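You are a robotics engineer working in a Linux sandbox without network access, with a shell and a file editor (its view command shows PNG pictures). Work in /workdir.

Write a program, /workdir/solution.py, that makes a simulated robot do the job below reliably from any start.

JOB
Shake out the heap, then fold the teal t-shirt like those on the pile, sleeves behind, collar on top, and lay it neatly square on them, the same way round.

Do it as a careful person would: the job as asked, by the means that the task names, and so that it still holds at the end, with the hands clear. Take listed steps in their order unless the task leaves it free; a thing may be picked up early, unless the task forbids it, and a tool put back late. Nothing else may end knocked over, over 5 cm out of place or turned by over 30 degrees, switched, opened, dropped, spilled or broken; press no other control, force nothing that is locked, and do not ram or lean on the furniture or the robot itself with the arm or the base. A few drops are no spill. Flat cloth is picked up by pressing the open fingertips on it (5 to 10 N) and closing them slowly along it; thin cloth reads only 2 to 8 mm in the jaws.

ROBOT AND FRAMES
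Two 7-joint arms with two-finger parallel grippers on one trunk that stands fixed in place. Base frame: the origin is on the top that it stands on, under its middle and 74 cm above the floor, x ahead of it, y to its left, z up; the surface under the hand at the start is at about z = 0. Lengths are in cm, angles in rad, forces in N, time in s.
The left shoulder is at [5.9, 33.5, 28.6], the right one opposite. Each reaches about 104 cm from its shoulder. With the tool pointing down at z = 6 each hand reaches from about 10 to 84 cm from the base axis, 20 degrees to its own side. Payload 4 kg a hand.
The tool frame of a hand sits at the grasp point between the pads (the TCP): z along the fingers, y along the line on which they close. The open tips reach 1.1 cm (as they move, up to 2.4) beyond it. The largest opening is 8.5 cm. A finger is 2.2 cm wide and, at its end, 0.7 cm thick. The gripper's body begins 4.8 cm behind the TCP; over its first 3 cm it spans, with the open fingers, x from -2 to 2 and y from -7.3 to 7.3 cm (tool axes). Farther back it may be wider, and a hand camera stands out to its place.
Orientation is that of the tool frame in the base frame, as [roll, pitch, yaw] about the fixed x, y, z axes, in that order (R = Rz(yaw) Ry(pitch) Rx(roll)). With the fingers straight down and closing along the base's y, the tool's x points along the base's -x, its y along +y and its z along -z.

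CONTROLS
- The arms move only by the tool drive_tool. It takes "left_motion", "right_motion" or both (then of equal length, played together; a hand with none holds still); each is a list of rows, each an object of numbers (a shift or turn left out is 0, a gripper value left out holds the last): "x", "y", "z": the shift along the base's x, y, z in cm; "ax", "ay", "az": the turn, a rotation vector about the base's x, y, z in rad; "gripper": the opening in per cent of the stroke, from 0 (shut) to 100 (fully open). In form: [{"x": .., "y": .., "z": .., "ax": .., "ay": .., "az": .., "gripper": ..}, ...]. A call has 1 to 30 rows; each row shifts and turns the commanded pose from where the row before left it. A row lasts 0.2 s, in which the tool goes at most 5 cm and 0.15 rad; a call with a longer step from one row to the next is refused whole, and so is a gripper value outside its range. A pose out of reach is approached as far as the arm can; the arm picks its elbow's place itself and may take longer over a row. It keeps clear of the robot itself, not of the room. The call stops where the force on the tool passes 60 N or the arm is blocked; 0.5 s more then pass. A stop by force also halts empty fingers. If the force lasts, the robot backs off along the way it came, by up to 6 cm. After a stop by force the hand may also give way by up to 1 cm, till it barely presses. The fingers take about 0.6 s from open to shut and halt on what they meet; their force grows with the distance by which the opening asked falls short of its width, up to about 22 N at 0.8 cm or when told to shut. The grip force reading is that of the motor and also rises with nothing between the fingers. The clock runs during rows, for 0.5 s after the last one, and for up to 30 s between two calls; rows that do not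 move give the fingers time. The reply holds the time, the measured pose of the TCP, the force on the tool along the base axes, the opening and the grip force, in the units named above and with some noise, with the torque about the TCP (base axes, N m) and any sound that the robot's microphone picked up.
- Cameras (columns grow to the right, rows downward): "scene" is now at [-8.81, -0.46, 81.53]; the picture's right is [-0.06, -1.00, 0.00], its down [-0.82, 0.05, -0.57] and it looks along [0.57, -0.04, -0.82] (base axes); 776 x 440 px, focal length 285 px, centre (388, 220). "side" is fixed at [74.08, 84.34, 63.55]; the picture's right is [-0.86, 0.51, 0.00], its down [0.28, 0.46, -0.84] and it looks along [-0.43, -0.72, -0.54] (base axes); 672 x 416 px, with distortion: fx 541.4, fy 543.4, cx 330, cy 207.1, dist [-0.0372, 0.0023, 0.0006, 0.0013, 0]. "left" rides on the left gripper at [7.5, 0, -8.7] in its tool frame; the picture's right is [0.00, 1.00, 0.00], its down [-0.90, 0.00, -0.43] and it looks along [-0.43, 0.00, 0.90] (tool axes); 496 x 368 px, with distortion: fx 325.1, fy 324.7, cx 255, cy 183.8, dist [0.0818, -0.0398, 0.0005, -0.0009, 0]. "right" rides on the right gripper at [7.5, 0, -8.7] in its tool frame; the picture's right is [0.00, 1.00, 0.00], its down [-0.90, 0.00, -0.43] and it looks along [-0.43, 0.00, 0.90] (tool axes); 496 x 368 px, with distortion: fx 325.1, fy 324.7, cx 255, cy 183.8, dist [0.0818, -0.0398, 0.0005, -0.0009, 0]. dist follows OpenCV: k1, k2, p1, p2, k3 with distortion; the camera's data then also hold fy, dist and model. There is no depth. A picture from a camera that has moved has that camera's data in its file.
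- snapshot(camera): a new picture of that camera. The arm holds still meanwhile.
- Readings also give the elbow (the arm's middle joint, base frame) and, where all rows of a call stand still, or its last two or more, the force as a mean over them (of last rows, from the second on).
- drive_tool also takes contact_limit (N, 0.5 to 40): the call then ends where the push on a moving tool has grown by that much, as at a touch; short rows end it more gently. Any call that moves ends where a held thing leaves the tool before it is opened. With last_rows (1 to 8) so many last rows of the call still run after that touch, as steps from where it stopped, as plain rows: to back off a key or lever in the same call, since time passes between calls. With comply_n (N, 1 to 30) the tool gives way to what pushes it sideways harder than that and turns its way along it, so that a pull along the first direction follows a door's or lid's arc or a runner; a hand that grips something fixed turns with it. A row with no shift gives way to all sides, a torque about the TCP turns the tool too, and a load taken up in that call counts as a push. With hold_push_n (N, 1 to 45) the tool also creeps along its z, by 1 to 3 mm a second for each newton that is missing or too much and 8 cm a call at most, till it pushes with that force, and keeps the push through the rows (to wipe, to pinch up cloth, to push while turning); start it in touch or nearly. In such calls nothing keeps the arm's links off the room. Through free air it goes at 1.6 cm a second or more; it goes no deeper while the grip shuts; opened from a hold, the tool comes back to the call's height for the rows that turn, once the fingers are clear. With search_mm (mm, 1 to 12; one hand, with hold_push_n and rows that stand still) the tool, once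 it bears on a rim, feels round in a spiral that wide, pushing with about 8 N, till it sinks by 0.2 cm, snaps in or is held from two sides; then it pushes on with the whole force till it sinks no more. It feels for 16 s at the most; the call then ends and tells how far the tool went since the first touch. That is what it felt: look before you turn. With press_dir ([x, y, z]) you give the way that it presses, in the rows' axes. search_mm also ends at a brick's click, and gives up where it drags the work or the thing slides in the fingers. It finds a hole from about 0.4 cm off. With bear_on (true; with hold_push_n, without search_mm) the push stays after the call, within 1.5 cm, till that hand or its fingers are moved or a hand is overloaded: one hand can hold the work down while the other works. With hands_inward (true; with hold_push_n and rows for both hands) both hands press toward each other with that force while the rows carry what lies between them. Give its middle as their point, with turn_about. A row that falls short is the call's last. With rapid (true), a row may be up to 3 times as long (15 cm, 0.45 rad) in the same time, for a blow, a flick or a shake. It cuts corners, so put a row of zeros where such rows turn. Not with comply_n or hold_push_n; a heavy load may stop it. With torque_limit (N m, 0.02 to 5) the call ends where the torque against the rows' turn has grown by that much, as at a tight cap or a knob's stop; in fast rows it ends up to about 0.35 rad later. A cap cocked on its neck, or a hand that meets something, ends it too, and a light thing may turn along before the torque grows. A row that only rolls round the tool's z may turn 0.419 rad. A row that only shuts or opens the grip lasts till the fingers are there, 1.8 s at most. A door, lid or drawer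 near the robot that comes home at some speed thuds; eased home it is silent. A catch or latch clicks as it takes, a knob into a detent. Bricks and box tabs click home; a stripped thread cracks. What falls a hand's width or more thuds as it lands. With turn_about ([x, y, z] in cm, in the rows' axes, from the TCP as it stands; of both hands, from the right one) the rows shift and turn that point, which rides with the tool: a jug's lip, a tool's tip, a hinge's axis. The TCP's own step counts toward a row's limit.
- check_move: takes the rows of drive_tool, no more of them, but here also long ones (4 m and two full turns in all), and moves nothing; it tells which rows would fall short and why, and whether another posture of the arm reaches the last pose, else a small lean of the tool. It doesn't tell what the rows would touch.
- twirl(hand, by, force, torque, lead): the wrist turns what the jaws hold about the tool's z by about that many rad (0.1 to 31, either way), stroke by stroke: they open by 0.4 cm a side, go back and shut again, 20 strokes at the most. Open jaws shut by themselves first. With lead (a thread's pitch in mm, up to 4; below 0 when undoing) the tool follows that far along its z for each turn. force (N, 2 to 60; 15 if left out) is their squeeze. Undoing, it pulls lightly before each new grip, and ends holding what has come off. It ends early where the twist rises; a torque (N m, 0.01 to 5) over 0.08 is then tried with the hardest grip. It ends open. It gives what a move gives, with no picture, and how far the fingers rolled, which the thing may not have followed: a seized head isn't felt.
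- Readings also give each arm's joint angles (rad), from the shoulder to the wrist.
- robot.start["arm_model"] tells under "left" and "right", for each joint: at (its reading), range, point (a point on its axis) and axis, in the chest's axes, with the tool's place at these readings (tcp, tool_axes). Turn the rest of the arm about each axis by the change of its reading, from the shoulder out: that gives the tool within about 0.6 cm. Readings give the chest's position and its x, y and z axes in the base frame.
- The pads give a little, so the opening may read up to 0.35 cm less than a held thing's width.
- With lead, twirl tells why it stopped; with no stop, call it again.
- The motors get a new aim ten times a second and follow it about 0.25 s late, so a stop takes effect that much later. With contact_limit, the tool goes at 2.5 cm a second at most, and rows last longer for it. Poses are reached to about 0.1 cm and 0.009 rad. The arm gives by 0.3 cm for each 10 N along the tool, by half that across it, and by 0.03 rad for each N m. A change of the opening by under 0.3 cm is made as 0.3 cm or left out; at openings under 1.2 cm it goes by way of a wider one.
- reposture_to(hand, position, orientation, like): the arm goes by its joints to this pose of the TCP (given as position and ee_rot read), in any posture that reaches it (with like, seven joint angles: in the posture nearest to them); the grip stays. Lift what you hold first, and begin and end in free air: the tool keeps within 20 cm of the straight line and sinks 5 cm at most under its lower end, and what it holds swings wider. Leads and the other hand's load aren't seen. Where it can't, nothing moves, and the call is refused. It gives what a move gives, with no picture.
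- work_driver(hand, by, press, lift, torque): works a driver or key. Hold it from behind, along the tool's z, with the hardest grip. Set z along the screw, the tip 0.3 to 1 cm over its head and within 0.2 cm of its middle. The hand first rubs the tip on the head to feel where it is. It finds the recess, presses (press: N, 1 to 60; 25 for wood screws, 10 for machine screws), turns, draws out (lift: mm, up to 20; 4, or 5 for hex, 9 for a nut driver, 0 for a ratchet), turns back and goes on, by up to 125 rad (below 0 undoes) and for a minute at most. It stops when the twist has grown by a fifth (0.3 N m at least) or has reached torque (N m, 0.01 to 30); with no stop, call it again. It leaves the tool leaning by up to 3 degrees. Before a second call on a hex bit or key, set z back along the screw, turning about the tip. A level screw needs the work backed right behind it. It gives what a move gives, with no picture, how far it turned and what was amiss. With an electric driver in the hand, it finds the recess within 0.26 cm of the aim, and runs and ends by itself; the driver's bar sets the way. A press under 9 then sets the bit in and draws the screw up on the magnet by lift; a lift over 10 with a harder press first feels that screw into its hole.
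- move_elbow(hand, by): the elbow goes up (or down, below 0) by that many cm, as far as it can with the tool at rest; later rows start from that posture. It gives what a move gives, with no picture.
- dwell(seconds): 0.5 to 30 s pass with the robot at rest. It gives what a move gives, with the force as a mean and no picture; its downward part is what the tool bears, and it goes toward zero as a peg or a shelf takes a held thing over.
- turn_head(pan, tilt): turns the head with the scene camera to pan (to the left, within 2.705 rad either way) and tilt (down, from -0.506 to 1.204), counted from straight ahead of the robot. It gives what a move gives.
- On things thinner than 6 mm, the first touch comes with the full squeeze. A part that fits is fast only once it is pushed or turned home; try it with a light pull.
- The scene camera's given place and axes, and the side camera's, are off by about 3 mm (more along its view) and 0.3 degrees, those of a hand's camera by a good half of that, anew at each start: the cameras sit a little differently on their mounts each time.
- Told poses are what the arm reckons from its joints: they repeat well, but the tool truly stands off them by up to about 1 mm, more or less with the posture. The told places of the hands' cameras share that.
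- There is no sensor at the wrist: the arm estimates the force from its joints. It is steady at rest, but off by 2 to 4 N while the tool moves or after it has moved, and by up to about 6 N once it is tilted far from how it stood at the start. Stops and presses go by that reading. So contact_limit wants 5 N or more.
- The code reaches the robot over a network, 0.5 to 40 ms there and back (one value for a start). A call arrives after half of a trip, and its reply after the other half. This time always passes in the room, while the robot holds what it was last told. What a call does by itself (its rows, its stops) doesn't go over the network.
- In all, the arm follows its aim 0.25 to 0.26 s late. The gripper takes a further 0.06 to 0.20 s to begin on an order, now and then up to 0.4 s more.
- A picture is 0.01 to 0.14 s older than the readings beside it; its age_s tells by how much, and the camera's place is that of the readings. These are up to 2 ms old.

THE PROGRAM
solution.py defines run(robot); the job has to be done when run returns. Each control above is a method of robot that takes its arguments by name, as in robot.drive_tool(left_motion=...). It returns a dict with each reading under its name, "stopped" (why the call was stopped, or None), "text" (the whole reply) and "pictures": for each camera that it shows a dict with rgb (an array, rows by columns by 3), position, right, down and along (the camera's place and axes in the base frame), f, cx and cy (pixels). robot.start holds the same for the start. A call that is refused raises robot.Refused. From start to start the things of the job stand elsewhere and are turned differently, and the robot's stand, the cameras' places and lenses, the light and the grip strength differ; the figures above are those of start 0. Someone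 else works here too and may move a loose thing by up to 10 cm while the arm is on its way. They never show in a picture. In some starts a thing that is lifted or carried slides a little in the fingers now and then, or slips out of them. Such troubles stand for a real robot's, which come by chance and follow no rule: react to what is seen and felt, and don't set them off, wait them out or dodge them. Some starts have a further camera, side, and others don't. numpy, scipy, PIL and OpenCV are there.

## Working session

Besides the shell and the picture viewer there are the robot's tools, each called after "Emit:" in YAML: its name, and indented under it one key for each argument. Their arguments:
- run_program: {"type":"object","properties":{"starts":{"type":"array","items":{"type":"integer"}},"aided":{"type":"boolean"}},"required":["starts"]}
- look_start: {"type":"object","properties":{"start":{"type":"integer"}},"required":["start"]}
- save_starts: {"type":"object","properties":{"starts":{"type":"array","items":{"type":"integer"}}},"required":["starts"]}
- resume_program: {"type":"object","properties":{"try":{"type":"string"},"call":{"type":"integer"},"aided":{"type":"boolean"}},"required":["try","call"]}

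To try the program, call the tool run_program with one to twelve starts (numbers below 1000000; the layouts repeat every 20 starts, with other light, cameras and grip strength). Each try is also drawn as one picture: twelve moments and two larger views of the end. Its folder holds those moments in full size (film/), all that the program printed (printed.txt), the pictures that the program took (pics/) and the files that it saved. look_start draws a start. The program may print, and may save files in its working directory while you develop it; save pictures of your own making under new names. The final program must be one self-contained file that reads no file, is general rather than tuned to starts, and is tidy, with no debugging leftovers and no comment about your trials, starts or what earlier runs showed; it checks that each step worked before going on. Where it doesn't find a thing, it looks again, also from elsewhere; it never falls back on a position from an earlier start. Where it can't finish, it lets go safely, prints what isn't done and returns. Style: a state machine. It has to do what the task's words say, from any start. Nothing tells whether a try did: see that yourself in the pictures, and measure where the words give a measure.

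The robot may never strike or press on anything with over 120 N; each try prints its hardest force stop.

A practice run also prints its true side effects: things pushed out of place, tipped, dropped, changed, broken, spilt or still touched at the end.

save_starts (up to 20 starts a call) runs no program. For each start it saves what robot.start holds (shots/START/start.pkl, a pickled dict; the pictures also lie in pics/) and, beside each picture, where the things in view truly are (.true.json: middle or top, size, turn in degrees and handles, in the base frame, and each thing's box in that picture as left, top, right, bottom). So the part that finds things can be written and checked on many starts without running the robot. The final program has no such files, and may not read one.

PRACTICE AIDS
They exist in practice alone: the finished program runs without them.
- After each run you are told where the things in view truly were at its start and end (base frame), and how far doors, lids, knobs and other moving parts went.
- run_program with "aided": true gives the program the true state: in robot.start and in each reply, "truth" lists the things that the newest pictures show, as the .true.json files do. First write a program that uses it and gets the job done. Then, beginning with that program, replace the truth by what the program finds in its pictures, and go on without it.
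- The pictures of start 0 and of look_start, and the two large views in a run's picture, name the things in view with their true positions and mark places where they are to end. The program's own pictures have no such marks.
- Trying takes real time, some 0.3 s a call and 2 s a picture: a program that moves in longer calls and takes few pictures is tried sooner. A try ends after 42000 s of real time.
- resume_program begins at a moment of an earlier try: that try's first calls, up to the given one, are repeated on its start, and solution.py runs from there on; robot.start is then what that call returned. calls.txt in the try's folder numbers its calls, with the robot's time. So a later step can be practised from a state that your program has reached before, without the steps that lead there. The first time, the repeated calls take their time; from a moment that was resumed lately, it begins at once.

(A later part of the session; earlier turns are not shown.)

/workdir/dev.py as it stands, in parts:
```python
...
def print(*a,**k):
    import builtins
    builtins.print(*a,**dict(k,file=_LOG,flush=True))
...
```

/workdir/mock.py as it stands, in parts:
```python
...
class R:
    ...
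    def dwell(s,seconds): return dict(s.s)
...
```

```bash
cd /workdir && cat src/c_shirt.py src/d_arms.py
```

```text
# ---------------------------------------------------------------- the shirt's pattern
# Pattern axes: u across the shirt, v from the hem to the neck. Face down, +u is the wearer's right.

HEM, CUFF = np.array([17.0, 0.0]), np.array([27.5, 33.0])
HALF_PATTERN = np.array([HEM, [17.0, 26.5], [20.6, 25.2], CUFF, [16.3, 41.8], [6.5, 45.5], [2.5, 44.0]])
PATTERN = np.r_[HALF_PATTERN, HALF_PATTERN[::-1] * [-1, 1]]
MIDDLE = np.array([0.0, 23.0])
SHIRT_LENGTH = 45.5
CHEST_PRINT = np.array([0.0, 30.0])


def on_side(point, side):
    return np.asarray(point, float) * [side, 1]


class Frame:
    """Places of the pattern on the table; many at once where middle and neck have leading axes."""

    def __init__(self, middle, neck):
        self.middle, self.neck = np.asarray(middle, float), np.asarray(neck, float)

    def along(self, vectors):
        vectors = np.asarray(vectors, float)
        shape = self.neck.shape + (1,) * vectors.ndim
        return turned(vectors, self.neck.reshape(shape) - np.pi / 2)

    def to_table(self, points):
        points = np.asarray(points, float)
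        shape = self.neck.shape + (1,) * (points.ndim - 1) + (2,)
        return self.middle.reshape(shape) + self.along(points - MIDDLE)

    def to_pattern(self, points):
        return turned(points - self.middle, np.pi / 2 - self.neck) + MIDDLE

    def tracks(self, local):
        """Poses given in pattern axes, on the table."""
        turn = self.neck.reshape(self.neck.shape + (1,) * (local.ndim - 1)) - np.pi / 2
        return poses(self.to_table(local[..., :2]), local[..., 2], local[..., 3] + turn,
                     self.along(local[..., 4:]))


def mirrored(points, normal, offset):
    return points - 2 * (points @ normal - offset)[..., None] * normal


def folded_pattern(angle, offset):
    """The pattern about its middle, folded once: the part that stays and the flap."""
    normal, points = direction(angle), PATTERN - MIDDLE
    beyond = points @ normal - offset
    parts = ([], [])
    for i, j in zip(range(-1, len(points) - 1), range(len(points))):
        if (beyond[i] > 0) != (beyond[j] > 0):
            cut = points[i] + (points[j] - points[i]) * beyond[i] / (beyond[i] - beyond[j])
            parts[0].append(cut)
            parts[1].append(cut)
        parts[int(beyond[j] > 0)].append(points[j])
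    return np.reshape(parts[0], (-1, 2)), mirrored(np.reshape(parts[1], (-1, 2)), normal, offset)


WINDOW, WINDOW_CELL, RAYS = 160, 0.5, 72


def drawn(polygons):
    """Polygons about the origin, drawn into a square window."""
    window = np.zeros((WINDOW, WINDOW), np.uint8)
    for polygon in polygons:
        if len(polygon) > 2:
            corners = (polygon[:, ::-1] / WINDOW_CELL + WINDOW // 2) * 64
            cv2.fillPoly(window, [corners.astype(np.int32)], 1, shift=6)
    return window


def star(window):
    """A window's centroid, and how far the shape reaches from it along each ray."""
    moments = cv2.moments(window, True)
    centre = np.array([moments["m01"], moments["m10"]]) / moments["m00"]
    steps = np.arange(0, 80.0)
    rays = (centre + direction(np.arange(RAYS) * 2 * np.pi / RAYS)[:, None] * steps[:, None]).astype(np.float32)
    inside = cv2.remap(window, rays[..., 1], rays[..., 0], cv2.INTER_NEAREST)
    return (centre - WINDOW // 2) * WINDOW_CELL, (inside * steps).max(1) * WINDOW_CELL


class Fit:
    """The pattern, flat or folded once, as it fits an outline."""

    def __init__(self, values, cost, overlap):
        self.frame = Frame(values[:2], values[2] + np.pi / 2)
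        self.fold = values[3:]
        self.cost, self.overlap = cost, overlap

    def beyond_fold(self, point):
        return (point - MIDDLE) @ direction(self.fold[0]) - self.fold[1]

    def layers(self):
        return [self.frame.to_table(part + MIDDLE) for part in folded_pattern(*self.fold)]

    def locate(self, point, vectors):
        """Where a point of the pattern lies, and how directions at it run."""
        vectors = np.asarray(vectors, float)
        if self.beyond_fold(point) > 0:
            normal = direction(self.fold[0])
            point = mirrored(point - MIDDLE, normal, self.fold[1]) + MIDDLE
            vectors = mirrored(vectors, normal, 0.0)
        return self.frame.to_table(point), self.frame.along(vectors)

    def cover(self, point):
        """How deep a point of the pattern lies within the other layer."""
        other = self.layers()[int(self.beyond_fold(point) <= 0)]
        if len(other) < 3:
            return -np.inf
        place = self.locate(point, [0, 1])[0]
        return cv2.pointPolygonTest(other.astype(np.float32), tuple(map(float, place)), True)


class Matcher:
    """Fits the pattern to the shirt's outline."""

    NO_FOLD = (0.0, 99.0)

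    def __init__(self):
        self.folds = [self.NO_FOLD]
        for angle in np.radians(np.arange(0, 360, 7.5)):
            reach = ((PATTERN - MIDDLE) @ direction(angle)).max()
            self.folds += [(angle, offset) for offset in np.arange(0, reach - 3, 2.0)]
        centres, stars = zip(*(star(drawn(folded_pattern(*fold))) for fold in self.folds))
        self.centres, self.stars = np.array(centres), np.array(stars)

    def fit(self, mask, seen, flat):
        """Fits to a mask, the best first."""
        origin = PLACES[mask].mean(0)
        places = origin + WINDOW_CELL * (np.moveaxis(np.indices((WINDOW, WINDOW)), 0, -1) - WINDOW // 2)
        depth, known = sample(signed_distance(mask), places), sample(seen | mask, places)
        shape = (depth > -0.2).astype(np.uint8)
        weight = (known * np.minimum(0.5 + np.abs(depth), 3.0)).astype(np.float32)
        centre, reach = star(shape)
        count = 1 if flat else len(self.folds)
        misses = np.stack([np.abs(self.stars[:count] - np.roll(reach, -k)).mean(1) for k in range(RAYS)], 1)

        def model(values):
            fold = values[3:] if len(values) > 3 else self.NO_FOLD
            return drawn([turned(part, values[2]) + values[:2] for part in folded_pattern(*fold)])

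        def cost(values):
            return float(np.vdot(weight, model(values) ^ shape)) * WINDOW_CELL ** 2 / 170

        seeds = []
        for index in np.argsort(misses, axis=None)[:400]:
            which, turn = divmod(index, RAYS)
            turn *= 2 * np.pi / RAYS
            seed = np.r_[centre - turned(self.centres[which], turn), turn, self.folds[which]]
            if len(seeds) < (2 if flat else 10) and all(
                    max(abs(wrap(seed[2] - s[2])), abs(wrap(seed[3] - s[3]))) > 0.4 for s in seeds):
                seeds.append(seed)
        fits = []
        for seed in seeds:
            seed = seed[:3] if flat else seed
            simplex = np.r_[[seed], seed + np.diag([1.5, 1.5, 0.08, 0.1, 1.5][:len(seed)])]
            best = minimize(cost, seed, method="Nelder-Mead",
                            options=dict(initial_simplex=simplex, maxfev=220, xatol=0.01, fatol=0.002))
            ours, theirs = (model(best.x) > 0) & known, shape > 0
            values = np.r_[best.x[:2] + origin, best.x[2:], self.NO_FOLD if flat else ()]
            fits.append(Fit(values, best.fun, np.sum(ours & theirs) / np.sum(ours | theirs)))
        return sorted(fits, key=lambda fit: fit.cost)


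def corner_near(rim, place, outward, radius):
    """The outline's outermost point in a direction near a place, or None where it has no corner."""
    near = rim[length(rim - place) < radius]
    if not len(near):
        return None
    out = near @ outward
    corner = near[out > out.max() - 0.25].mean(0)
    return corner if length(corner - place) < radius - 0.6 else None


def tip_of(mask, towards):
    """The mask's outermost point in a direction, and the way that it points."""
    rim, points = outline(mask), PLACES[mask]
    out = rim @ towards
    near = rim[(out > out.max() - 0.4) & (length(rim - rim[out.argmax()]) < 3)]
    tip = near.mean(0)
    return tip, unit(tip - points[length(points - tip) < 5].mean(0))


def longest_way(mask):
    """The direction and length of a mask's longest chord."""
    corners = hull(outline(mask))
    chords = (corners[:, None] - corners).reshape(-1, 2)
    chord = chords[length(chords).argmax()]
    return unit(chord), length(chord)


# ---------------------------------------------------------------- moving

STEADY, BRISK, FAST, JERK = 3.2, 4.8, 9.0, 14.5      # cm a row
TRAVEL_HEIGHT = 16.0
PRESS = 7.0
LEAST_HOLD = 0.08                                    # the jaws' opening that tells of cloth in them
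PARKED = {"left": poses((42, 44), 28, 0.0), "right": poses((42, -44), 28, 0.0)}
PARKED_JOINTS = [-0.3, 0.35, 0.0, 1.7, 0.0, 1.1, 0.3]


class Setback(Exception):
    """A step has not worked; the job goes on from what is seen then."""


def leg(goals=None, speed=BRISK, rows=1, grip=None):
    """A straight stretch to the poses {hand: pose}; grip is an opening for the hands of the move."""
    return goals or {}, speed, rows, grip


def at(paths, index):
    return {hand: path[index] for hand, path in paths.items()}


def moved(goals, xy=(0.0, 0.0), z=0.0):
    return {hand: shifted(pose, xy, z) for hand, pose in goals.items()}


def shaking(goals, strokes, depth):
    return [leg(rows=1)] + [leg(moved(goals, z=-depth), JERK), leg(goals, JERK)] * strokes


class Arms:
    """Both arms, with the poses that they were last told."""

    def __init__(self, robot):
        self.robot, self.reading, self.pose = robot, robot.start, {}
        for hand in HANDS:
            roll = self.reading[hand + "_joint angles"][6] * (-1 if hand == "left" else 1)
            place = np.array(self.reading[hand + "_position"])
            self.pose[hand] = poses(place[:2], place[2], azimuth(hand, place) + roll)
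            self.pose[hand] = self.measured(hand)

    def measured(self, hand):
        axes = Rotation.from_euler("xyz", self.reading[hand + "_ee_rot"]).as_matrix()
        tip = np.array(self.reading[hand + "_position"]) + TCP_TO_TIP * axes[:, 2]
        lean = lean_towards(axes[:2, 2], np.arctan2(length(axes[:2, 2]), -axes[2, 2]))
        upright = Rotation.from_rotvec(at_height(-lean, 0.0)).apply(axes[:, 0])
        told = self.pose[hand][3]
        return poses(tip[:2], tip[2], told + wrap(heading_of(upright) - told), lean)

    def opening(self, hand):
        return self.reading[hand + "_grip_width"]

    def drive(self, rows, **options):
        self.reading = self.robot.drive_tool(**{h + "_motion": r for h, r in rows.items()}, **options)
        return self.reading["stopped"]

    def steps(self, start, goal, count):
        """The shifts and turns of count equal steps."""
        way = np.linspace(start, goal, count + 1)
        axes = tool_axes(way)
        turns = Rotation.from_matrix(axes[1:] @ np.swapaxes(axes[:-1], 1, 2)).as_rotvec()
        return np.diff(way[:, :3] - TCP_TO_TIP * axes[..., 2], axis=0), turns

    def rows_for(self, legs, hands):
        """The rows of each hand for legs, the leg that each row belongs to, and the poses at the end."""
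        rows, owners, here = {hand: [] for hand in hands}, [], dict(self.pose)
        for number, (goals, speed, count, grip) in enumerate(legs):
            there = {hand: np.array(goals.get(hand, here[hand])) for hand in hands}
            for pose in there.values():
                pose[2] = max(pose[2], 0.0)
            most_turn = 0.145 if speed <= BRISK else 0.3
            while True:
                steps = {hand: self.steps(here[hand], there[hand], count) for hand in hands}
                excess = max(max(length(shifts).max() / speed, length(turns).max() / most_turn)
                             for shifts, turns in steps.values())
                if excess <= 1:
                    break
                count = max(count + 1, int(count * excess))
            for hand, (shifts, turns) in steps.items():
                for step in np.round(np.c_[shifts, turns], 5):
                    row = dict(zip(("x", "y", "z", "ax", "ay", "az"), map(float, step)))
                    rows[hand].append(row if grip is None else dict(row, gripper=grip))
            owners += [number] * count
            here.update(there)
        return rows, owners, here

    def move(self, *legs, **options):
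        """Runs legs, skipping a goal on the way that is out of reach.

        Raises Setback where the arms miss the last goal or are stopped, save by a contact limit."""
        hands = [hand for hand in HANDS if any(hand in goals for goals, *_ in legs)]
        rows, owners, end = self.rows_for(legs, hands)
        rapid = {"rapid": True} if any(speed > BRISK for _, speed, *_ in legs) else {}
        for first in range(0, len(owners), 30):
            stopped = self.drive({hand: r[first:first + 30] for hand, r in rows.items()}, **options, **rapid)
            short = re.search(r"out of reach[^\n]*?row (\d+)", self.reading["text"])
            if stopped or short:
                break
        self.pose = end
        miss = max(length((self.measured(hand) - end[hand])[:3]) for hand in hands)
        if stopped or short or miss > 2.5:
            self.settle(hands)
        if stopped and "contact_limit" not in options:
            raise Setback(stopped)
        if not stopped and short:
            rest = legs[owners[first + int(short[1]) - 1] + 1:]
            if any(goals for goals, *_ in rest):
                return self.move(*rest, **options)
        if not stopped and miss > 2.5:
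            raise Setback("an arm fell short of its goal")
        return stopped

    def settle(self, hands):
        """Takes the measured poses as the told ones."""
        for hand in hands:
            self.pose[hand] = self.measured(hand)

    def unwound(self, paths):
        """The paths with whole turns taken off their headings, so that the last joints can follow."""
        result = {}
        for hand, path in paths.items():
            roll = np.unwrap(path[:, 3] - np.unwrap(azimuth(hand, path)))
            turns = np.round((roll.max() + roll.min()) / (4 * np.pi))
            result[hand] = path - poses((0, 0), 0, 2 * np.pi * turns)
        return result

    def route(self, goals, height=TRAVEL_HEIGHT, grip=None):
        """Legs that take empty hands over everything on the table to their goals."""
        def raised(hand, pose):
            return in_reach(hand, shifted(pose, z=height - pose[2])) if pose[2] < height else pose

        start = {hand: raised(hand, self.pose[hand]) if hand in goals else self.pose[hand] for hand in HANDS}
        end = dict(start, **{hand: raised(hand, pose) for hand, pose in goals.items()})
        routes = [[start, end]]
        for hand, other in (HANDS, HANDS[::-1]):
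            routes.append([start, {hand: end[hand], other: start[other]}, end])
            routes.append([start, {hand: end[hand], other: PARKED[other]}, end])
        routes.append([start, PARKED, end])

        def margin(route):
            return ease({hand: np.concatenate([np.linspace(a[hand], b[hand], 8)
                                               for a, b in zip(route, route[1:])]) for hand in HANDS})

        best = max(routes, key=lambda route: min(margin(route), 1.0) - 0.01 * len(route))
        return [leg(stop, FAST, grip=grip if i else None) for i, stop in enumerate(best)]

    def travel(self, goals, grip=None):
        self.move(*self.route(goals, grip=grip))

    def park(self):
        """Takes both hands out of the head camera's view, and gives twisted arms their plain posture."""
        try:
            self.travel(PARKED, grip=100)
        except Setback as setback:
            print(f"On the way to the side: {setback}")
        for hand in HANDS:
            twist = abs(self.reading[hand + "_joint angles"][2])
            if twist > 1.1 or length((self.measured(hand) - PARKED[hand])[:4]) > 2.5:
                self.reading = self.robot.reposture_to(
                    hand=hand, position=shifted(PARKED[hand], z=TCP_TO_TIP)[:3].tolist(), like=PARKED_JOINTS,
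                    orientation=Rotation.from_matrix(tool_axes(PARKED[hand])).as_euler("xyz").tolist())
                self.pose[hand] = PARKED[hand]
                self.settle([hand])

    def pinch(self, goals, opening, hover=0.7):
        """Presses the open fingertips on the cloth at the goals and closes them slowly."""
        above = moved(goals, z=hover)
        everyone = dict(PARKED, **{hand: in_reach(hand, pose) for hand, pose in moved(above, z=4.0).items()})
        self.move(*self.route(everyone, grip=opening), leg(everyone, FAST), leg(above, 2.1))
        wait = [{"z": 0.0}] * TUNE["wait"]
        shut = [{"x": 0.01 * (-1) ** i, "gripper": float(max(opening * (1 - i / 4), 0))} for i in range(1, 7)]
        stopped = self.drive({hand: wait + shut for hand in goals}, hold_push_n=TUNE["press"], press_dir=[0, 0, -1])
        self.settle(goals)
        for hand in goals:
            self.pose[hand][2] -= 0.2
        if stopped:
            raise Setback(stopped)
        self.check_hold(goals)

    def follow(self, paths, speeds, opening):
        """Takes held cloth along the last stretches of paths, lets go of it and draws the fingers off."""
        legs = [leg(at(paths, i - len(speeds) - 2), speed) for i, speed in enumerate(speeds)]
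        self.move(*legs)
        self.check_hold(paths)
        self.move(leg(at(paths, -3), grip=opening), leg(at(paths, -2), 1.5), leg(at(paths, -1)))

    def release(self, hands):
        shut = [hand for hand in hands if self.opening(hand) < 3.0]
        if shut:
            self.drive({hand: [{"gripper": 60}] for hand in shut})
            self.settle(shut)

    def holds(self, hand):
        return LEAST_HOLD < self.opening(hand) < 2.5

    def check_hold(self, hands):
        for hand in hands:
            if not self.holds(hand):
                raise Setback(f"the {hand} hand holds no cloth")

    def picture(self, camera):
        picture = dict(self.robot.snapshot(camera=camera)["pictures"][camera])
        spheres = [MAST[:6]]
        for hand in HANDS:
            body = arm_spheres(hand, self.measured(hand), np.array(self.reading[hand + "_elbow"]))
            spheres.append(body[:10] if hand == camera else body)
        picture["free"] = unblocked(picture, np.concatenate(spheres), camera in HANDS)
        return picture

    def overhead(self, points, backs=(-0.05, 0.05, 0.15, 0.25), heights=(40, 46, 52, 58, 64, 70), hands=HANDS):
        """A picture straight down on the points, taken from a little behind them, with the hand that can best."""
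        middle, best = (points.min(0) + points.max(0)) / 2, None
        roll, back, height = (a.ravel() for a in np.meshgrid(np.linspace(-2.2, 2.2, 17), backs, heights))
        for hand in hands:
            other = HANDS[hand == "left"]
            heading = heading_of(middle - SHOULDER[hand][:2]) + roll
            ways = direction(heading)
            camera = middle - (back * height)[:, None] * ways
            options = poses(camera, height, heading, lean_towards(ways, CAMERA_TILT))
            options[:, :3] -= tool_axes(options) @ CAMERA_ON_HAND
            sights = (points - camera[:, None]) / height[:, None, None]
            up, aside = np.sum(sights * ways[:, None], -1), np.abs(np.sum(sights * left_of(ways)[:, None], -1))
            framed = np.min([0.68 - aside, 0.5 - np.abs(up), np.maximum(up + 0.1, 0.28 - aside)], axis=(0, 2))
            wrist = options[:, :2] - WRIST_TO_TIP * pointing(options[:, 4:])[:, :2]
            margin = np.min([ease({hand: options[:, None], other: PARKED[other][None, None]}) - 1.0,
                             0.5 * (length(wrist - SHOULDER[hand][:2]) - 16), 0.5 * framed * height], axis=0)
            margin = np.minimum(margin, 1.5) - 0.2 * np.abs(roll) - 0.03 * height
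            if best is None or margin.max() > best[0]:
                best = margin.max(), hand, options[margin.argmax()]
        self.travel(dict(PARKED, **{best[1]: best[2]}), grip=100)
        return best[1], self.picture(best[1])
```

```bash
cd /workdir && cat src/e_plan.py dev.py mk.sh setvar.py
```

```text
# ---------------------------------------------------------------- planning
# Tracks are the ways (2, n, 6) of two pinched points, in pattern axes or in those of a lay.
# The last two poses of a track that lays cloth down are those by which the open hand leaves it.

TUNE = dict(side_opening=42, side_inset=0.6, side_lean=0.5, side_extra=0.0, drag=3.0,
            half_opening=45, half_inset=0.8, half_lean=0.4, pack_opening=60, pack_inset=1.2, pack_tilt=0.15,
            pile_lean=0.8, pile_back=0.5, fold_half=10.0, hem_short=1.0, shake=1, press=7.0, wait=1, relax=1.5, smooth="hem")
STROKE = 8.5
GRIP_SPACING = 7.8           # of the hands from the middle line, where they hold an end of the folded shirt
SPLAY = 0.15
LANE = np.array([[-9, 23.0], [9, 23], [9, -31], [-9, -31]])          # the shirt drawn out by one hand
LANE_ENDS = np.array([[0, 21.0], [0, -29]])
SHEET = np.array([[-27, 23.0], [27, 23], [16, -9], [-16, -9]])       # the shirt laid down by its two ends


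class Hold:
    """Two corners by which the shirt is hung up.

    They are pinched at insets, and the cloth then hangs from the points, so deep and so far beyond the hands."""

    def __init__(self, corners, insets, points, depth, overhang):
        self.corners, self.insets, self.points = np.array(corners), np.array(insets), np.array(points)
        self.depth, self.overhang, self.span = depth, overhang, length(self.points[1] - self.points[0])

    def axes(self, side):
        """The points on one side of the pattern, the line through them and the way out of the shirt."""
        points = on_side(self.points, side)
        line = unit(points[1] - points[0])
        return points, line, left_of(line) * np.sign(left_of(line) @ (points[0] - MIDDLE))

    def side_for(self, line, front):
        """The side whose lay puts the front down, for hands along a line and the way that the front faces."""
        _, own_line, out = self.axes(1)
        return int(np.sign((left_of(own_line) @ out) * (left_of(line) @ front)))

    def tracks(self, side, span):
        points, line, out = self.axes(side)
        ends = points.mean(0) + np.outer([-0.5, 0.5], line * span)
        return np.array([lay_track(end, out, self.depth, heading_of(line), TUNE["drag"]) for end in ends])


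BY_SIDE = Hold([HEM, CUFF], [[-0.7, 1.6], [-1.7, -0.6]], [[15.0, 1.4], [19.6, 41.8]], 47.0, 2.0)
BY_HEM = Hold([HEM, -HEM], [[-1.5, 0.7], [1.5, 0.7]], [[15.4, 2.4], [-15.4, 2.4]], 43.0, 10.0)


def gathered(opening, inset):
    """How much of an edge a pinch takes between the jaws."""
    return inset + STROKE * opening / 200


def carried(start, end, shares):
    """Poses (2, n, 6) on the way between two pairs of poses, which keep their distance as the pair turns."""
    shares, lines = np.asarray(shares, float), [pair[1, :2] - pair[0, :2] for pair in (start, end)]
    way = start[:, None] + (end - start)[:, None] * shares[:, None]
    half = 0.5 * np.interp(shares, [0, 1], length(np.array(lines)))[:, None] * direction(
        heading_of(lines[0]) + shares * wrap(heading_of(lines[1]) - heading_of(lines[0])))
    way[..., :2] = way[..., :2].mean(0) + np.array([-half, half])
    return way


def with_leaving(track, way, by=2.5):
    """The track, and then the poses that draw the open fingers off the cloth along the way."""
    clear = shifted(track[-1], by * way, 1.0)
    return np.r_[track, [clear, shifted(clear * [1, 1, 1, 1, 0.4, 0.4], 0.5 * way, 6.0)]]


def lay_track(end, way, depth, heading, drag):
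    """Lays cloth that hangs depth below the hand along the way, so that the hand ends at end."""
    back = np.array([depth + drag, depth + drag, 0.5 * depth + 0.7 * drag, 5.0, 0.0])
    z = np.array([depth + 5.0, depth + 1.0, 0.5 * depth, 3.5, 1.0])
    return with_leaving(poses(end - back[:, None] * way, z, heading), way)


def arc(start, end, floor, lean, heading, sides=0.0):
    """A track over a half circle from start to end; the fingers end up leaning back."""
    turn = np.linspace(0, np.pi, 7)
    way = unit(np.subtract(end, start))
    radius = length(np.subtract(end, start)) / 2
    xy = start + way * radius * (1 - np.cos(turn))[:, None]
    z = 0.85 * radius * np.sin(turn) + floor * np.minimum(turn / 1.0, 1.0)
    return with_leaving(poses(xy, z, heading, lean_towards(-way, lean * turn / np.pi) + sides), way)


def smoothing_tracks(edges=(44.0, 44.0), pull=3.0):
    """Draws the shoulders away from the hem."""
    return np.array([with_leaving(poses(np.array([[side * 9.5, edge - 0.8], [side * 9.5, edge], [side * 10.0, edge + pull]]),
                                        [0.0, 2.5, 1.2]), np.array([0.0, 1.0]), 1.5)
                     for side, edge in zip((1, -1), edges)])


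def side_fold_tracks(side, lean, hem=None, cuff=None, creases=None):
    """Folds one side, with its sleeve, over onto the back."""
    hem = on_side(HEM, side) if hem is None else hem
    cuff = on_side(CUFF, side) if cuff is None else cuff
    creases = (TUNE["fold_half"],) * 2 if creases is None else creases
    opening, inset = TUNE["side_opening"], TUNE["side_inset"]
    tracks = []
    for corner, inward, crease in zip((hem, cuff), ([-side * inset, 1.5], [-side * (inset + 1.2), -0.3]), creases):
        start = corner + inward
        held = side * start[0] - STROKE * opening / 200
        tracks.append(arc(start, [side * (2 * crease - held - TUNE["side_extra"]), start[1]], 1.3, lean, np.pi / 2))
    return np.array(tracks)


def half_fold_tracks(lean, hem=(0.0, 0.0), top=SHIRT_LENGTH, middles=(0.0, 0.0)):
    """Folds the hem up to the shoulders."""
    opening, inset = TUNE["half_opening"], TUNE["half_inset"]
    end = top - TUNE["hem_short"] - gathered(opening, inset)
    return np.array([arc([middles[0] + side * GRIP_SPACING, edge + inset], [middles[1] + side * GRIP_SPACING, end],
                         1.8, lean, 0.0, lean_towards([-side, 0], SPLAY)) for side, edge in zip((1, -1), hem)])


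def lifting_tracks(edges=(SHIRT_LENGTH - 0.6,) * 2, size=23.0, middle=0.0):
    """Lifts the folded shirt by its neck end till it hangs. The outer fingers start lower, on the table."""
    share = np.array([0.0, 0.06, 0.3, 0.7, 0.9])
    rise = np.array([0.0, 0.25, 0.62, 0.93, 1.35])
    tilt = lean_towards([0, -1.0], TUNE["pack_tilt"] * np.array([1, 1, 0.5, 0, 0]))
    return np.array([poses(np.c_[np.full(5, middle + side * GRIP_SPACING), edge - TUNE["pack_inset"] - share * size],
                           rise * size, 0.0, lean_towards([-side, 0], SPLAY) + tilt)
                     for side, edge in zip((1, -1), edges)])


def stacking_tracks(pile, lean, rising=(0.0, 0.0), size=23.0, held=3.5):
    """Carries the hanging folded shirt over the pile and lays it on it, from its fold to its collar.

    While they are high, the hands stand more upright by rising, which makes room between the arms."""
    free, back = size - held, TUNE["pile_back"]
    turn = np.array([0.0, 0.0, 0.0, 0.4, 0.8, 1.2, 1.48])
    along = -size / 2 - back + (free + back) * np.sin(turn) / np.sin(turn[-1]) + [14, 0, 0, 0, 0, 0, 0]
    z = pile.top + 1.5 + free * np.cos(turn) * [1, 1, 1, 0.95, 0.92, 0.92, 1] + [5, 4, 0, 0, 0, 0, 0]
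    collar, high = direction(pile.collar), np.array([1, 1, 1, 0.6, 0.2, 0, 0])
    return np.array([with_leaving(
        poses(pile.middle + along[:, None] * collar + side * GRIP_SPACING * left_of(collar), z, pile.collar + np.pi / 2,
              lean_towards(-collar, lean - rise * high) + lean_towards(-side * left_of(collar), SPLAY)), collar, 3.5)
        for side, rise in zip((1, -1), rising)])


def dotted(polygon):
    """Points on and within a polygon."""
    rim = np.concatenate([np.linspace(a, b, int(length(b - a) / 4) + 1, endpoint=False)
                          for a, b in zip(polygon, np.roll(polygon, -1, 0))])
    centre = polygon.mean(0)
    return np.r_[rim, centre + 0.6 * (rim[::2] - centre), [centre]]


def merit(*margins):
    """Margins as one figure, in which the tightest counts most."""
    return -2 * np.log(np.sum(np.exp(-np.array(margins) / 2), axis=0))


class Planner:
    """Chooses where on the free table the shirt is laid."""

    def __init__(self, table, pile):
        distances = np.array([length(PLACES - SHOULDER[hand][:2]) for hand in HANDS]).min(0)
        self.pile_top, self.off_pile = pile.top, -signed_distance(filled(pile.footprint(0.0)))
        self.room = signed_distance(table & (self.off_pile > 1.5) & (length(PLACES) > 7.5)
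                                    & (distances > 6.0) & (distances < 71.0))
        self.lanes = self.places(LANE, [(LANE_ENDS[0], LANE_ENDS[1] + [u, 0]) for u in (-4, 4)])
        self.sheets = self.places(SHEET, [SHEET[:2], SHEET[1:3], SHEET[::3], SHEET[2:]])
        self.first = max(HANDS, key=lambda hand: both_hands(stacking_tracks(pile, TUNE["pile_lean"]), hand)[0])
        flats, clearance = self.roomy(PATTERN, 10, 14)
        self.flats = self.best_of(flats, merit(clearance + 1.0, *self.folding_margins(flats)))
        spreads, clearance = self.roomy(np.clip(PATTERN, [-23, 0], [23, 42]), 10, 24)
        lift = self.margin(spreads.tracks(poses(BY_HEM.points[:, None], [0.0, 12.0])))
        turn = np.abs(wrap(spreads.neck - self.flats[0].neck[0]))
        self.spreads = self.best_of(spreads, merit(clearance, lift, 8 * (1.7 - turn)))

    def clear(self, tracks):
        """How far the fingertips on tracks (..., 2, n, 6) keep off the pile."""
        return np.maximum(sample(self.off_pile, tracks[..., :2]) - 3.0,
                          tracks[..., 2] - self.pile_top - 1.0).min((-1, -2))

    def margin(self, tracks, firsts=HANDS):
        return np.minimum(best_margin(tracks, firsts), self.clear(tracks) + 1.0)

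    def places(self, polygon, pairs):
        """Frames for a shape of the shirt, and their merit where it is to be pinched again at pairs of points."""
        frames, clearance = self.roomy(polygon, 15, 50)
        tracks = [frames.tracks(poses(np.array(pair), 0.0, heading_of(pair[1] - pair[0]))[:, None]) for pair in pairs]
        return self.best_of(frames, merit(clearance, *(self.margin(track) for track in tracks)))

    @staticmethod
    def best_of(frames, merits):
        best = np.argsort(-merits)[:160]
        return Frame(frames.middle[best], frames.neck[best]), merits[best]

    def roomy(self, polygon, step, keep):
        """For each turn, the few frames in which a polygon has the most room, and that room."""
        middles = PLACES[::8, ::8][self.room[::8, ::8] > -30].reshape(-1, 2)
        middles = middles[(middles[:, 0] > 8) & (np.abs(middles[:, 1]) < 45)]
        points, found = dotted(polygon) - MIDDLE, []
        for neck in np.radians(np.arange(0, 360, step)):
            room = sample(self.room, middles[:, None] + turned(points, neck - np.pi / 2))
            clearance = room.min(1) + 0.02 * np.minimum(room, 8).mean(1)
            found += [(*middles[i], neck, clearance[i]) for i in np.argsort(-clearance)[:keep]]
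        found = np.array(found)
        found = found[found[:, 3] > min(found[:, 3].max(), 2.0) - 5.0]
        return Frame(found[:, :2], found[:, 2]), found[:, 3]

    def folding_margins(self, frames):
        for tracks in (side_fold_tracks(1, 0.0), side_fold_tracks(-1, 0.0), half_fold_tracks(0.0)):
            yield self.margin(frames.tracks(tracks[:, [0, 3, 7]]))
        yield self.margin(frames.tracks(lifting_tracks()[:, ::2]), [self.first])

    def lane(self, hand):
        """The path on which one hand draws the hanging shirt out over the table."""
        frames, merits = self.lanes
        paths = frames.tracks(lay_track(MIDDLE, np.array([0.0, 1.0]), 54.0, 0.0, 3.0))
        paths[..., 3] = azimuth(hand, paths)
        paths = reaching(hand, paths)
        margin = ease({hand: finer(paths), HANDS[hand == "left"]: PARKED[HANDS[hand == "left"]][None, None]})
        return paths[merit(merits, margin, self.clear(paths[:, None])).argmax()]

    def two_hand_lay(self, places, tracks, first, now, overhang=0.0):
        """The best lay at one of the places for hands that are at the poses now, with the hand first on track 0."""
        hands = (first, HANDS[first == "left"])
        tracks = places[0].tracks(tracks)
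        line = heading_of(now[hands[1]][:2] - now[hands[0]][:2])
        turn = wrap(heading_of(tracks[:, 1, 0, :2] - tracks[:, 0, 0, :2]) - line)
        paths = {}
        for i, hand in enumerate(hands):
            tracks[:, i, :, 3] = (now[hand][3] + turn)[:, None]
            paths[hand] = reaching(hand, tracks[:, i])
        whole = {hand: finer(np.concatenate([np.broadcast_to(now[hand], path[:, :1].shape), path[:, [0, 2, 5]]], 1))
                 for hand, path in paths.items()}
        ends = tracks[:, :, 0, :2]
        beyond = overhang * unit(ends[:, 1] - ends[:, 0])
        off_mast = length(np.linspace(ends[:, 0] - beyond, ends[:, 1] + beyond, 12)).min(0) - 3.0
        merits = merit(places[1], ease(whole), self.clear(tracks) + 1.0, off_mast, 10 * (1.9 - np.abs(turn)))
        best = merits.argmax()
        return merits[best], {hand: path[best] for hand, path in paths.items()}, best

    def sheet_lay(self, now):
        """The best lay of the shirt that hangs between its two ends."""
        half = length(now["left"][:2] - now["right"][:2]) / 2
        tracks = np.array([lay_track(MIDDLE + [sign * half, 0], np.array([0.0, 1.0]), 33.0, 0.0, 5.0)
                           for sign in (-1, 1)])
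        return max((self.two_hand_lay(self.sheets, tracks, hand, now) for hand in HANDS), key=lambda lay: lay[0])

    def flat_lay(self, hold, now, first, side):
        """The best lay of the shirt that hangs open."""
        tracks = hold.tracks(side, length(now["left"][:2] - now["right"][:2]))
        places = self.flats if hold is BY_HEM or TUNE["smooth"] == "pull" else self.spreads
        return self.two_hand_lay(places, tracks, first, now, hold.overhang)


# ================= DEV =================
import time as _t, pickle as _pk, traceback as _tb
_LOG=open('log.txt','w'); _T0=_t.time(); _TRUTH={}
def L(*a): print(*a,file=_LOG,flush=True)
def R1(x): return np.round(np.asarray(x,float),1).tolist()
class Proxy:
    def __init__(s,r): s.r=r; s.start=r.start; s.Refused=r.Refused; s.n=0
    def __getattr__(s,name):
        def call(**k):
            a=getattr(s.r,name)(**k); s.n+=1
            for t in a.get('truth',[]) or []:
                if t.get('name')=='teal t-shirt': _TRUTH.update(t)
            if name=='snapshot':
                p=a['pictures'][k['camera']]; _pk.dump(dict(a,pictures={k['camera']:p},T=dict(_TRUTH)),open(f"snap_{s.n:03d}_{k['camera']}.pkl",'wb'))
                L(f"  {s.n} snap {k['camera']}", *( [_TRUTH['own_corners'],'neck',_TRUTH['neck'],'open',_TRUTH['lies_open'],'top',_TRUTH['top_z']] if _TRUTH else []))
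            elif 'clock' in a:
                rows=len(k.get('left_motion') or k.get('right_motion') or [])
                L(f"  {s.n} {_t.time()-_T0:.0f}s clk {a['clock']:.1f} {name[:5]} {rows} {[x[:6] for x in k if 'motion' not in x]}",*[f"{h[0]}{R1(a[h+'_position'])} w{a[h+'_grip_width']} F{R1(a[h+'_force'])} q3={a[h+'_joint angles'][2]:.1f} q7={a[h+'_joint angles'][6]:.1f}" for h in HANDS],a['stopped'] or '')
                extra=[l for l in a.get('text','').split('\n') if l and not l.startswith(('clock','left_','right_','chest','head','left joints','right joints'))]
                if extra and not a['stopped']: L('      TEXT',extra)
            return a
        return call
def _wrap(cls,name,before=None,after=None):
    f=getattr(cls,name)
    def g(s,*a,**k):
        if before: before(s,*a)
        r=f(s,*a,**k)
        if after: after(s,r,*a)
        return r
    g.__name__=name; setattr(cls,name,g)
_N=[0]
def _save(job,tag):
    _N[0]+=1
    _pk.dump(dict(colour=(job.view.colour-1).astype(np.uint8),seen=job.view.seen,shirt=job.shirt,T=dict(_TRUTH),hist=list(job.history),call=job.robot.n),open(f'view_{_N[0]:02d}_{tag}.pkl','wb'))
for _n in ('survey','inspect','shake','stretch','spread','smooth','pull','fold_first_side','fold_second_side','fold_half','stack','check_stack','let_go'):
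    _wrap(Job,_n,before=lambda s,n=_n:L('STATE',n))
_wrap(Job,'see_shirt',after=lambda s,r,*a:(_save(s,s.history[-1]),L('  shirt area',round(area(s.shirt)),'long',R1(longest_way(s.shirt)[1])) if r else None))
_wrap(Job,'measure_pile',after=lambda s,p,*a:L('  pile',R1(p.middle),'collar',R1(np.degrees(wrap(p.collar))),R1(p.size),'top',R1(p.top),'emblem',R1(turned(p.emblem-p.middle,-p.collar))))
def _kp(f): return np.array([f.locate(on_side(p,s),[0,1])[0] for p in (HEM,CUFF) for s in (1,-1)])
def _err(f):
    if not _TRUTH: return 0
    T=np.array(_TRUTH['own_corners'])[:,:2]; K=_kp(f)
    return min(length(K-T).max(),length(K[[1,0,3,2]]-T).max(),length(K[[1,0,2,3]]-T).max(),length(K[[0,1,3,2]]-T).max())
_wrap(Matcher,'fit',after=lambda s,r,*a:L('  fits',[f'c{f.cost:.2f} o{f.overlap:.2f} e{_err(f):.0f}' for f in r[:4]],R1(r[0].frame.middle),R1(np.degrees(wrap(r[0].frame.neck)))))
_LAY={}
_wrap(Planner,'two_hand_lay',after=lambda s,r,*a:_LAY.update({id(r[1]):(r[1],R1(r[0]),R1(a[0][0].middle[r[2]]),R1(np.degrees(a[0][0].neck[r[2]])))}))
_wrap(Job,'lay',before=lambda s,p,*a:L('  lay',*_LAY[id(p)][1:]))
_wrap(Job,'hang',before=lambda s,p,*a:L('  hang ease',R1(ease(p))))
_wrap(Planner,'flat_lay',after=lambda s,r,hold,now,h,side:L('  first',h[0],'side',side,R1(r[0])) if now is _JOB[0].arms.pose else None)
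_wrap(Job,'side_edge',after=lambda s,r,side:L('  edge',side,R1(r)))
_JOB=[]
_en=emblem_near
def emblem_near(view,place,radius):
    r=_en(view,place,radius)
    if radius==12.0 and (r is None or length(r-place)>0.6): L('  emblem off',None if r is None else R1(r-place))
    return r
_unw=Arms.unwound
def _unwound(s,paths):
    if _JOB[0].history[-1] not in ('inspect','stretch'): L('  ease',R1(ease(paths)))
    return _unw(s,paths)
Arms.unwound=_unwound
_pic=Arms.picture
_move=Arms.move
def _mv(s,*legs,**k):
    r=_move(s,*legs,**k)
    if FILM and any(LEAST_HOLD<s.opening(h)<2 for h in HANDS) and 'contact_limit' not in k:
        for c in ('side','scene'):
            if c in s.robot.start['pictures']: s.robot.r.snapshot(camera=c); s.robot.n+=1
    return r
Arms.move=_mv
FILM=True
VARIANTS={(38, 45, 35, 38, 1, 29): {'smooth': 'hem', 'side_lean': 0.0, 'half_lean': 0.0, 'pile_lean': 0.8}, (51, 56, 29, 37, 4, 32): {'smooth': 'hem', 'side_lean': 0.5, 'half_lean': 0.4, 'pile_lean': 1.0, 'pack_opening': 75, 'pack_tilt': 0.3, 'drag': 6.0, 'press': 9.0}, (48, 45, 35, 38, 1, 28): {'smooth': 'hem', 'side_lean': 0.3, 'side_opening': 34, 'half_lean': 0.6, 'pile_lean': 0.8, 'pack_inset': 2.0, 'pack_opening': 75, 'relax': 2.5, 'wait': 0}, (48, 56, 26, 37, 4, 33): {'smooth': 'hem', 'side_lean': 0.0, 'half_lean': 0.0, 'pile_lean': 0.8, 'relax': 2.5, 'drag': 6.0, 'shake': 0}, (44, 43, 26, 38, -2, 30): {'smooth': 'hem', 'side_lean': 0.5, 'half_lean': 0.4, 'pile_lean': 1.0, 'pack_opening': 75, 'pack_tilt': 0.3, 'shake': 2, 'press': 6.0}, (46, 54, 27, 37, 5, 30): {'smooth': 'hem', 'side_lean': 0.3, 'side_opening': 34, 'half_lean': 0.6, 'pile_lean': 0.8, 'pack_inset': 2.0, 'pack_opening': 75, 'drag': 1.0, 'wait': 3}, (45, 44, 29, 38, 2, 32): {'smooth': 'hem', 'side_lean': 0.5, 'half_lean': 0.4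, 'pile_lean': 1.0, 'pack_opening': 75, 'pack_tilt': 0.3, 'shake': 0}, (50, 53, 25, 38, -2, 35): {'smooth': 'pull', 'side_lean': 0.0, 'half_lean': 0.0, 'pile_lean': 0.8, 'press': 9.0, 'wait': 0}, (41, 46, 34, 38, -1, 35): {'smooth': 'pull', 'side_lean': 0.5, 'half_lean': 0.4, 'pile_lean': 1.0, 'pack_opening': 75, 'pack_tilt': 0.3}, (46, 60, 25, 38, 1, 27): {'smooth': 'pull', 'side_lean': 0.3, 'side_opening': 34, 'half_lean': 0.6, 'pile_lean': 0.8, 'pack_inset': 2.0, 'pack_opening': 75, 'relax': 2.5}, (41, 48, 27, 38, -1, 26): {'smooth': 'pull', 'side_lean': 0.0, 'half_lean': 0.0, 'pile_lean': 0.8, 'relax': 2.5, 'press': 6.0}, (47, 45, 30, 38, 3, 31): {'smooth': 'pull', 'side_lean': 0.5, 'half_lean': 0.4, 'pile_lean': 1.0, 'pack_opening': 75, 'pack_tilt': 0.3, 'shake': 0, 'wait': 3}}
MOST_SECONDS=400; REAL=8200
_ins=Job.inspect
def inspect(s):
    r=_ins(s)
    if _t.time()-_T0>REAL-1800 and s.face==DOWN and r.__name__ in('smooth','spread','pull'):
        flat=s.matcher.fit(s.shirt,s.view.seen,True)[0]
        if s.lies_open(flat): s.frame=flat.frame; L('  DEV: late, fold now'); r=s.fold_first_side
    if _t.time()-_T0>REAL and r.__name__!='fold_first_side': raise GiveUp('real time')
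    return r
Job.inspect=inspect
def print(*a,**k):
    import builtins
    builtins.print(*a,**dict(k,file=_LOG,flush=True))
def run(robot):
    v=VARIANTS.get(tuple(round(x) for x in robot.start['left_position']+robot.start['right_position']),{}); TUNE.update(v); L('VARIANT',v)
    job=Job(Proxy(robot)); _JOB.append(job); job.history+=globals().get('PRE',[]); job.face=int(__import__('os').environ.get('FACE',0)); TUNE.update(eval(__import__('os').environ.get('TUNE','{}')))
    try: job.run()
    except GiveUp as e: L('GIVEUP',e)
    except Exception: L(_tb.format_exc())
    job.arms.settle(HANDS); L('END',' '.join(job.history))
#!/bin/sh
# ./mk.sh [dev file]  -> solution.py
cat src/*.py $1 > solution.py
import pickle,sys,re
def setvar(V):
    T={}
    for i,v in V.items():
        s=pickle.load(open(f'shots/{i}/start.pkl','rb')); T[tuple(round(x) for x in s['left_position']+s['right_position'])]=v
    assert len(T)==len(V)
    s=open('dev.py').read(); s=re.sub(r'(?m)^VARIANTS=.*$',lambda m:'VARIANTS='+repr(T),s); open('dev.py','w').write(s)
```

```bash
cd /workdir && ls runs | tr '\n' ' '; nproc; free -g | head -2; cat lg.py vs.py | head -70
cat > solution.py <<'E'
import time
def run(robot):
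    t=time.time()
    robot.dwell(seconds=3)
    print(time.strftime('%T',time.gmtime(t)), time.strftime('%T',time.gmtime()))
E
```

```text
002_start6 003_start0 004_start0 005_start0 005_start1 005_start4 006_start0 006_start1 006_start10 006_start11 006_start12 006_start2 006_start3 006_start4 006_start5 006_start7 006_start8 006_start9 007_start2 007_start3 008_start0 008_start1 008_start10 008_start11 008_start12 008_start2 008_start3 008_start4 008_start5 008_start7 008_start8 008_start9 009_start3 010_start1 010_start13 010_start14 010_start15 010_start16 010_start17 010_start18 010_start2 010_start3 010_start4 010_start5 010_start7 mock_0_1 mock_0_2 mock_0_3 mock_14_1 mock_15_1 mock_17_1 mock_3_1 mock_3_2 mock_6_1 mock_7_3 2
               total        used        free      shared  buff/cache   available
Mem:               3           0           3           0           0           3
import sys,re
# lg.py run [level] [from] [to]: 0 = states and notes, 1 = + moves compact
d=sys.argv[1]; lv=int(sys.argv[2]) if len(sys.argv)>2 else 0
a,b=(int(sys.argv[3]),int(sys.argv[4])) if len(sys.argv)>3 else (0,9999)
n=0; out=[]
for l in open(f'runs/{d}/log.txt'):
    l=l.rstrip(); m=re.match(r'  (\d+) ',l)
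    if m: n=int(m[1])
    if not a<=n<=b: continue
    if m:
        if ' snap ' in l:
            if lv>=2: out.append(l)
            continue
        if lv<1:
            if not re.search(r'q7=\S+ ?$',l): out.append('  STOP '+str(n)+' '+l.split('q7=')[-1][4:90])
            continue
        l=re.sub(r' \d+s clk','',l); l=re.sub(r"[\[\]',]",'',l); l=re.sub(r'(w\d+\.\d\d)\d+',r'\1',l); l=l.replace(' F0.0 0.0 0.0','').replace('drive ','')
        if lv<2: l=re.sub(r' q3=\S+ q7=\S+','',l)
    if l.startswith('STATE'): l=f'{n} {l[6:].upper()}'
    if 'TEXT' in l: l=l[:160]
    out.append(l)
print('\n'.join(out) if lv else re.sub(r'\n  +',' | ','\n'.join(out)))
import sys,glob,pickle
from vis import *
# vs.py batch starts(all or 1,2) after-states ncols scale : views that follow given states
ims=[]
ds=sorted(glob.glob(f'runs/{sys.argv[1]}_start*'),key=lambda d:int(d.split('start')[1]))
if sys.argv[2]!='all': ds=[d for d in ds if d.split('start')[1] in sys.argv[2].split(',')]
for d in ds:
    for f in sorted(glob.glob(f'{d}/view_*.pkl')):
        v=pickle.load(open(f,'rb')); h=[x for x in v['hist'] if x!='let_go']
        if h[-2] not in sys.argv[3].split(','): continue
        im=v['colour'].astype(np.float32); 
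        if v['shirt'] is not None: im*=min(150/np.median(im[v['shirt']][:,1]),1.8)
        im=np.clip(im,0,255).astype(np.uint8); im[~v['seen']]//=3
        if v['T']:
            for k,p in enumerate(v['T']['own_corners']+[v['T']['neck']]):
                cv2.circle(im,(int((p[1]+75)*4),int((p[0]+15)*4)),3,[(255,0,0),(255,0,0),(255,0,255),(255,0,255),(255,255,0)][k],-1)
        im=np.ascontiguousarray(im[60:360,150:450][::-1,::-1]); sc=float(sys.argv[5])
        im=cv2.resize(im,None,fx=sc,fy=sc,interpolation=cv2.INTER_AREA if sc<1 else cv2.INTER_CUBIC)
        cv2.putText(im,f"s{d.split('start')[1]} #{f.split('view_')[1][:2]} {h[-2][:9]}{'!' if v['hist'][-2]=='let_go' else ''} c{v['call']} {v['T'].get('lies_open','')}",(2,12),0,0.42,(255,255,0),1); ims.append(im)
save('v/a.png',sheet(ims,int(sys.argv[4]))); print(len(ims))
```

Emit:
resume_program:
  try: "010_start4"
  call: 1
  aided: true

```text
start 4: the program ran to its end; ended at 5 s after 1 calls; force stops 0; side effects: none; picture: runs/011_start4/film.png
truly, at the start (base frame, cm): teal t-shirt middle [37.6, 4.1, 3.7], its own corners (two of the hem, then the upper outer ends) [[43.3, 0.2, 0.2], [38.0, 1.2, 0.2], [29.2, 11.2, 0.1], [43.1, 7.6, 0.5]], the middle of its top edge [35.5, 7.1, 5.7], 16% lying open; folded teal t-shirt middle [31.2, 39.4, 3.9], turned -123.0 degrees; folded teal t-shirt middle [32.1, 38.9, 1.8], turned -124.0 degrees; shirt board middle [30.7, 39.3, 0.4], turned -124.0 degrees
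truly, at the end (base frame, cm): teal t-shirt middle [37.6, 4.1, 3.7], its own corners (two of the hem, then the upper outer ends) [[43.3, 0.2, 0.2], [38.0, 1.2, 0.2], [29.2, 11.2, 0.1], [43.1, 7.6, 0.5]], the middle of its top edge [35.5, 7.1, 5.7], 16% lying open; folded teal t-shirt middle [31.2, 39.4, 3.9], turned -123.0 degrees; folded teal t-shirt middle [32.1, 38.9, 1.8], turned -124.0 degrees; shirt board middle [30.7, 39.3, 0.4], turned -124.0 degrees
21:38:59 21:39:11
```

Emit:
resume_program:
  try: "010_start13"
  call: 1
  aided: true

```text
start 13: the program ran to its end; ended at 5 s after 1 calls; force stops 0; side effects: none; picture: runs/012_start13/film.png
truly, at the start (base frame, cm): teal t-shirt middle [37.6, 4.1, 3.7], its own corners (two of the hem, then the upper outer ends) [[43.3, 0.2, 0.2], [38.0, 1.2, 0.2], [29.2, 11.2, 0.1], [43.1, 7.6, 0.5]], the middle of its top edge [35.5, 7.0, 5.7], 16% lying open; folded teal t-shirt middle [35.4, 36.3, 3.9], turned -144.0 degrees; folded teal t-shirt middle [34.9, 35.0, 1.8], turned -146.0 degrees; shirt board middle [34.9, 36.4, 0.4], turned -145.0 degrees
truly, at the end (base frame, cm): teal t-shirt middle [37.6, 4.1, 3.7], its own corners (two of the hem, then the upper outer ends) [[43.3, 0.2, 0.2], [38.0, 1.2, 0.2], [29.2, 11.2, 0.1], [43.1, 7.6, 0.5]], the middle of its top edge [35.5, 7.0, 5.7], 16% lying open; folded teal t-shirt middle [35.4, 36.3, 3.9], turned -144.0 degrees; folded teal t-shirt middle [34.9, 35.0, 1.8], turned -146.0 degrees; shirt board middle [34.9, 36.4, 0.4], turned -145.0 degrees
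21:40:42 21:40:53
```

```bash
cd /workdir && ls -t runs | head -3 && cat runs/01[12]*/printed.txt; ./mk.sh
```

```text
012_start13
011_start4
010_start17
21:38:59 21:39:11
21:40:42 21:40:53
```

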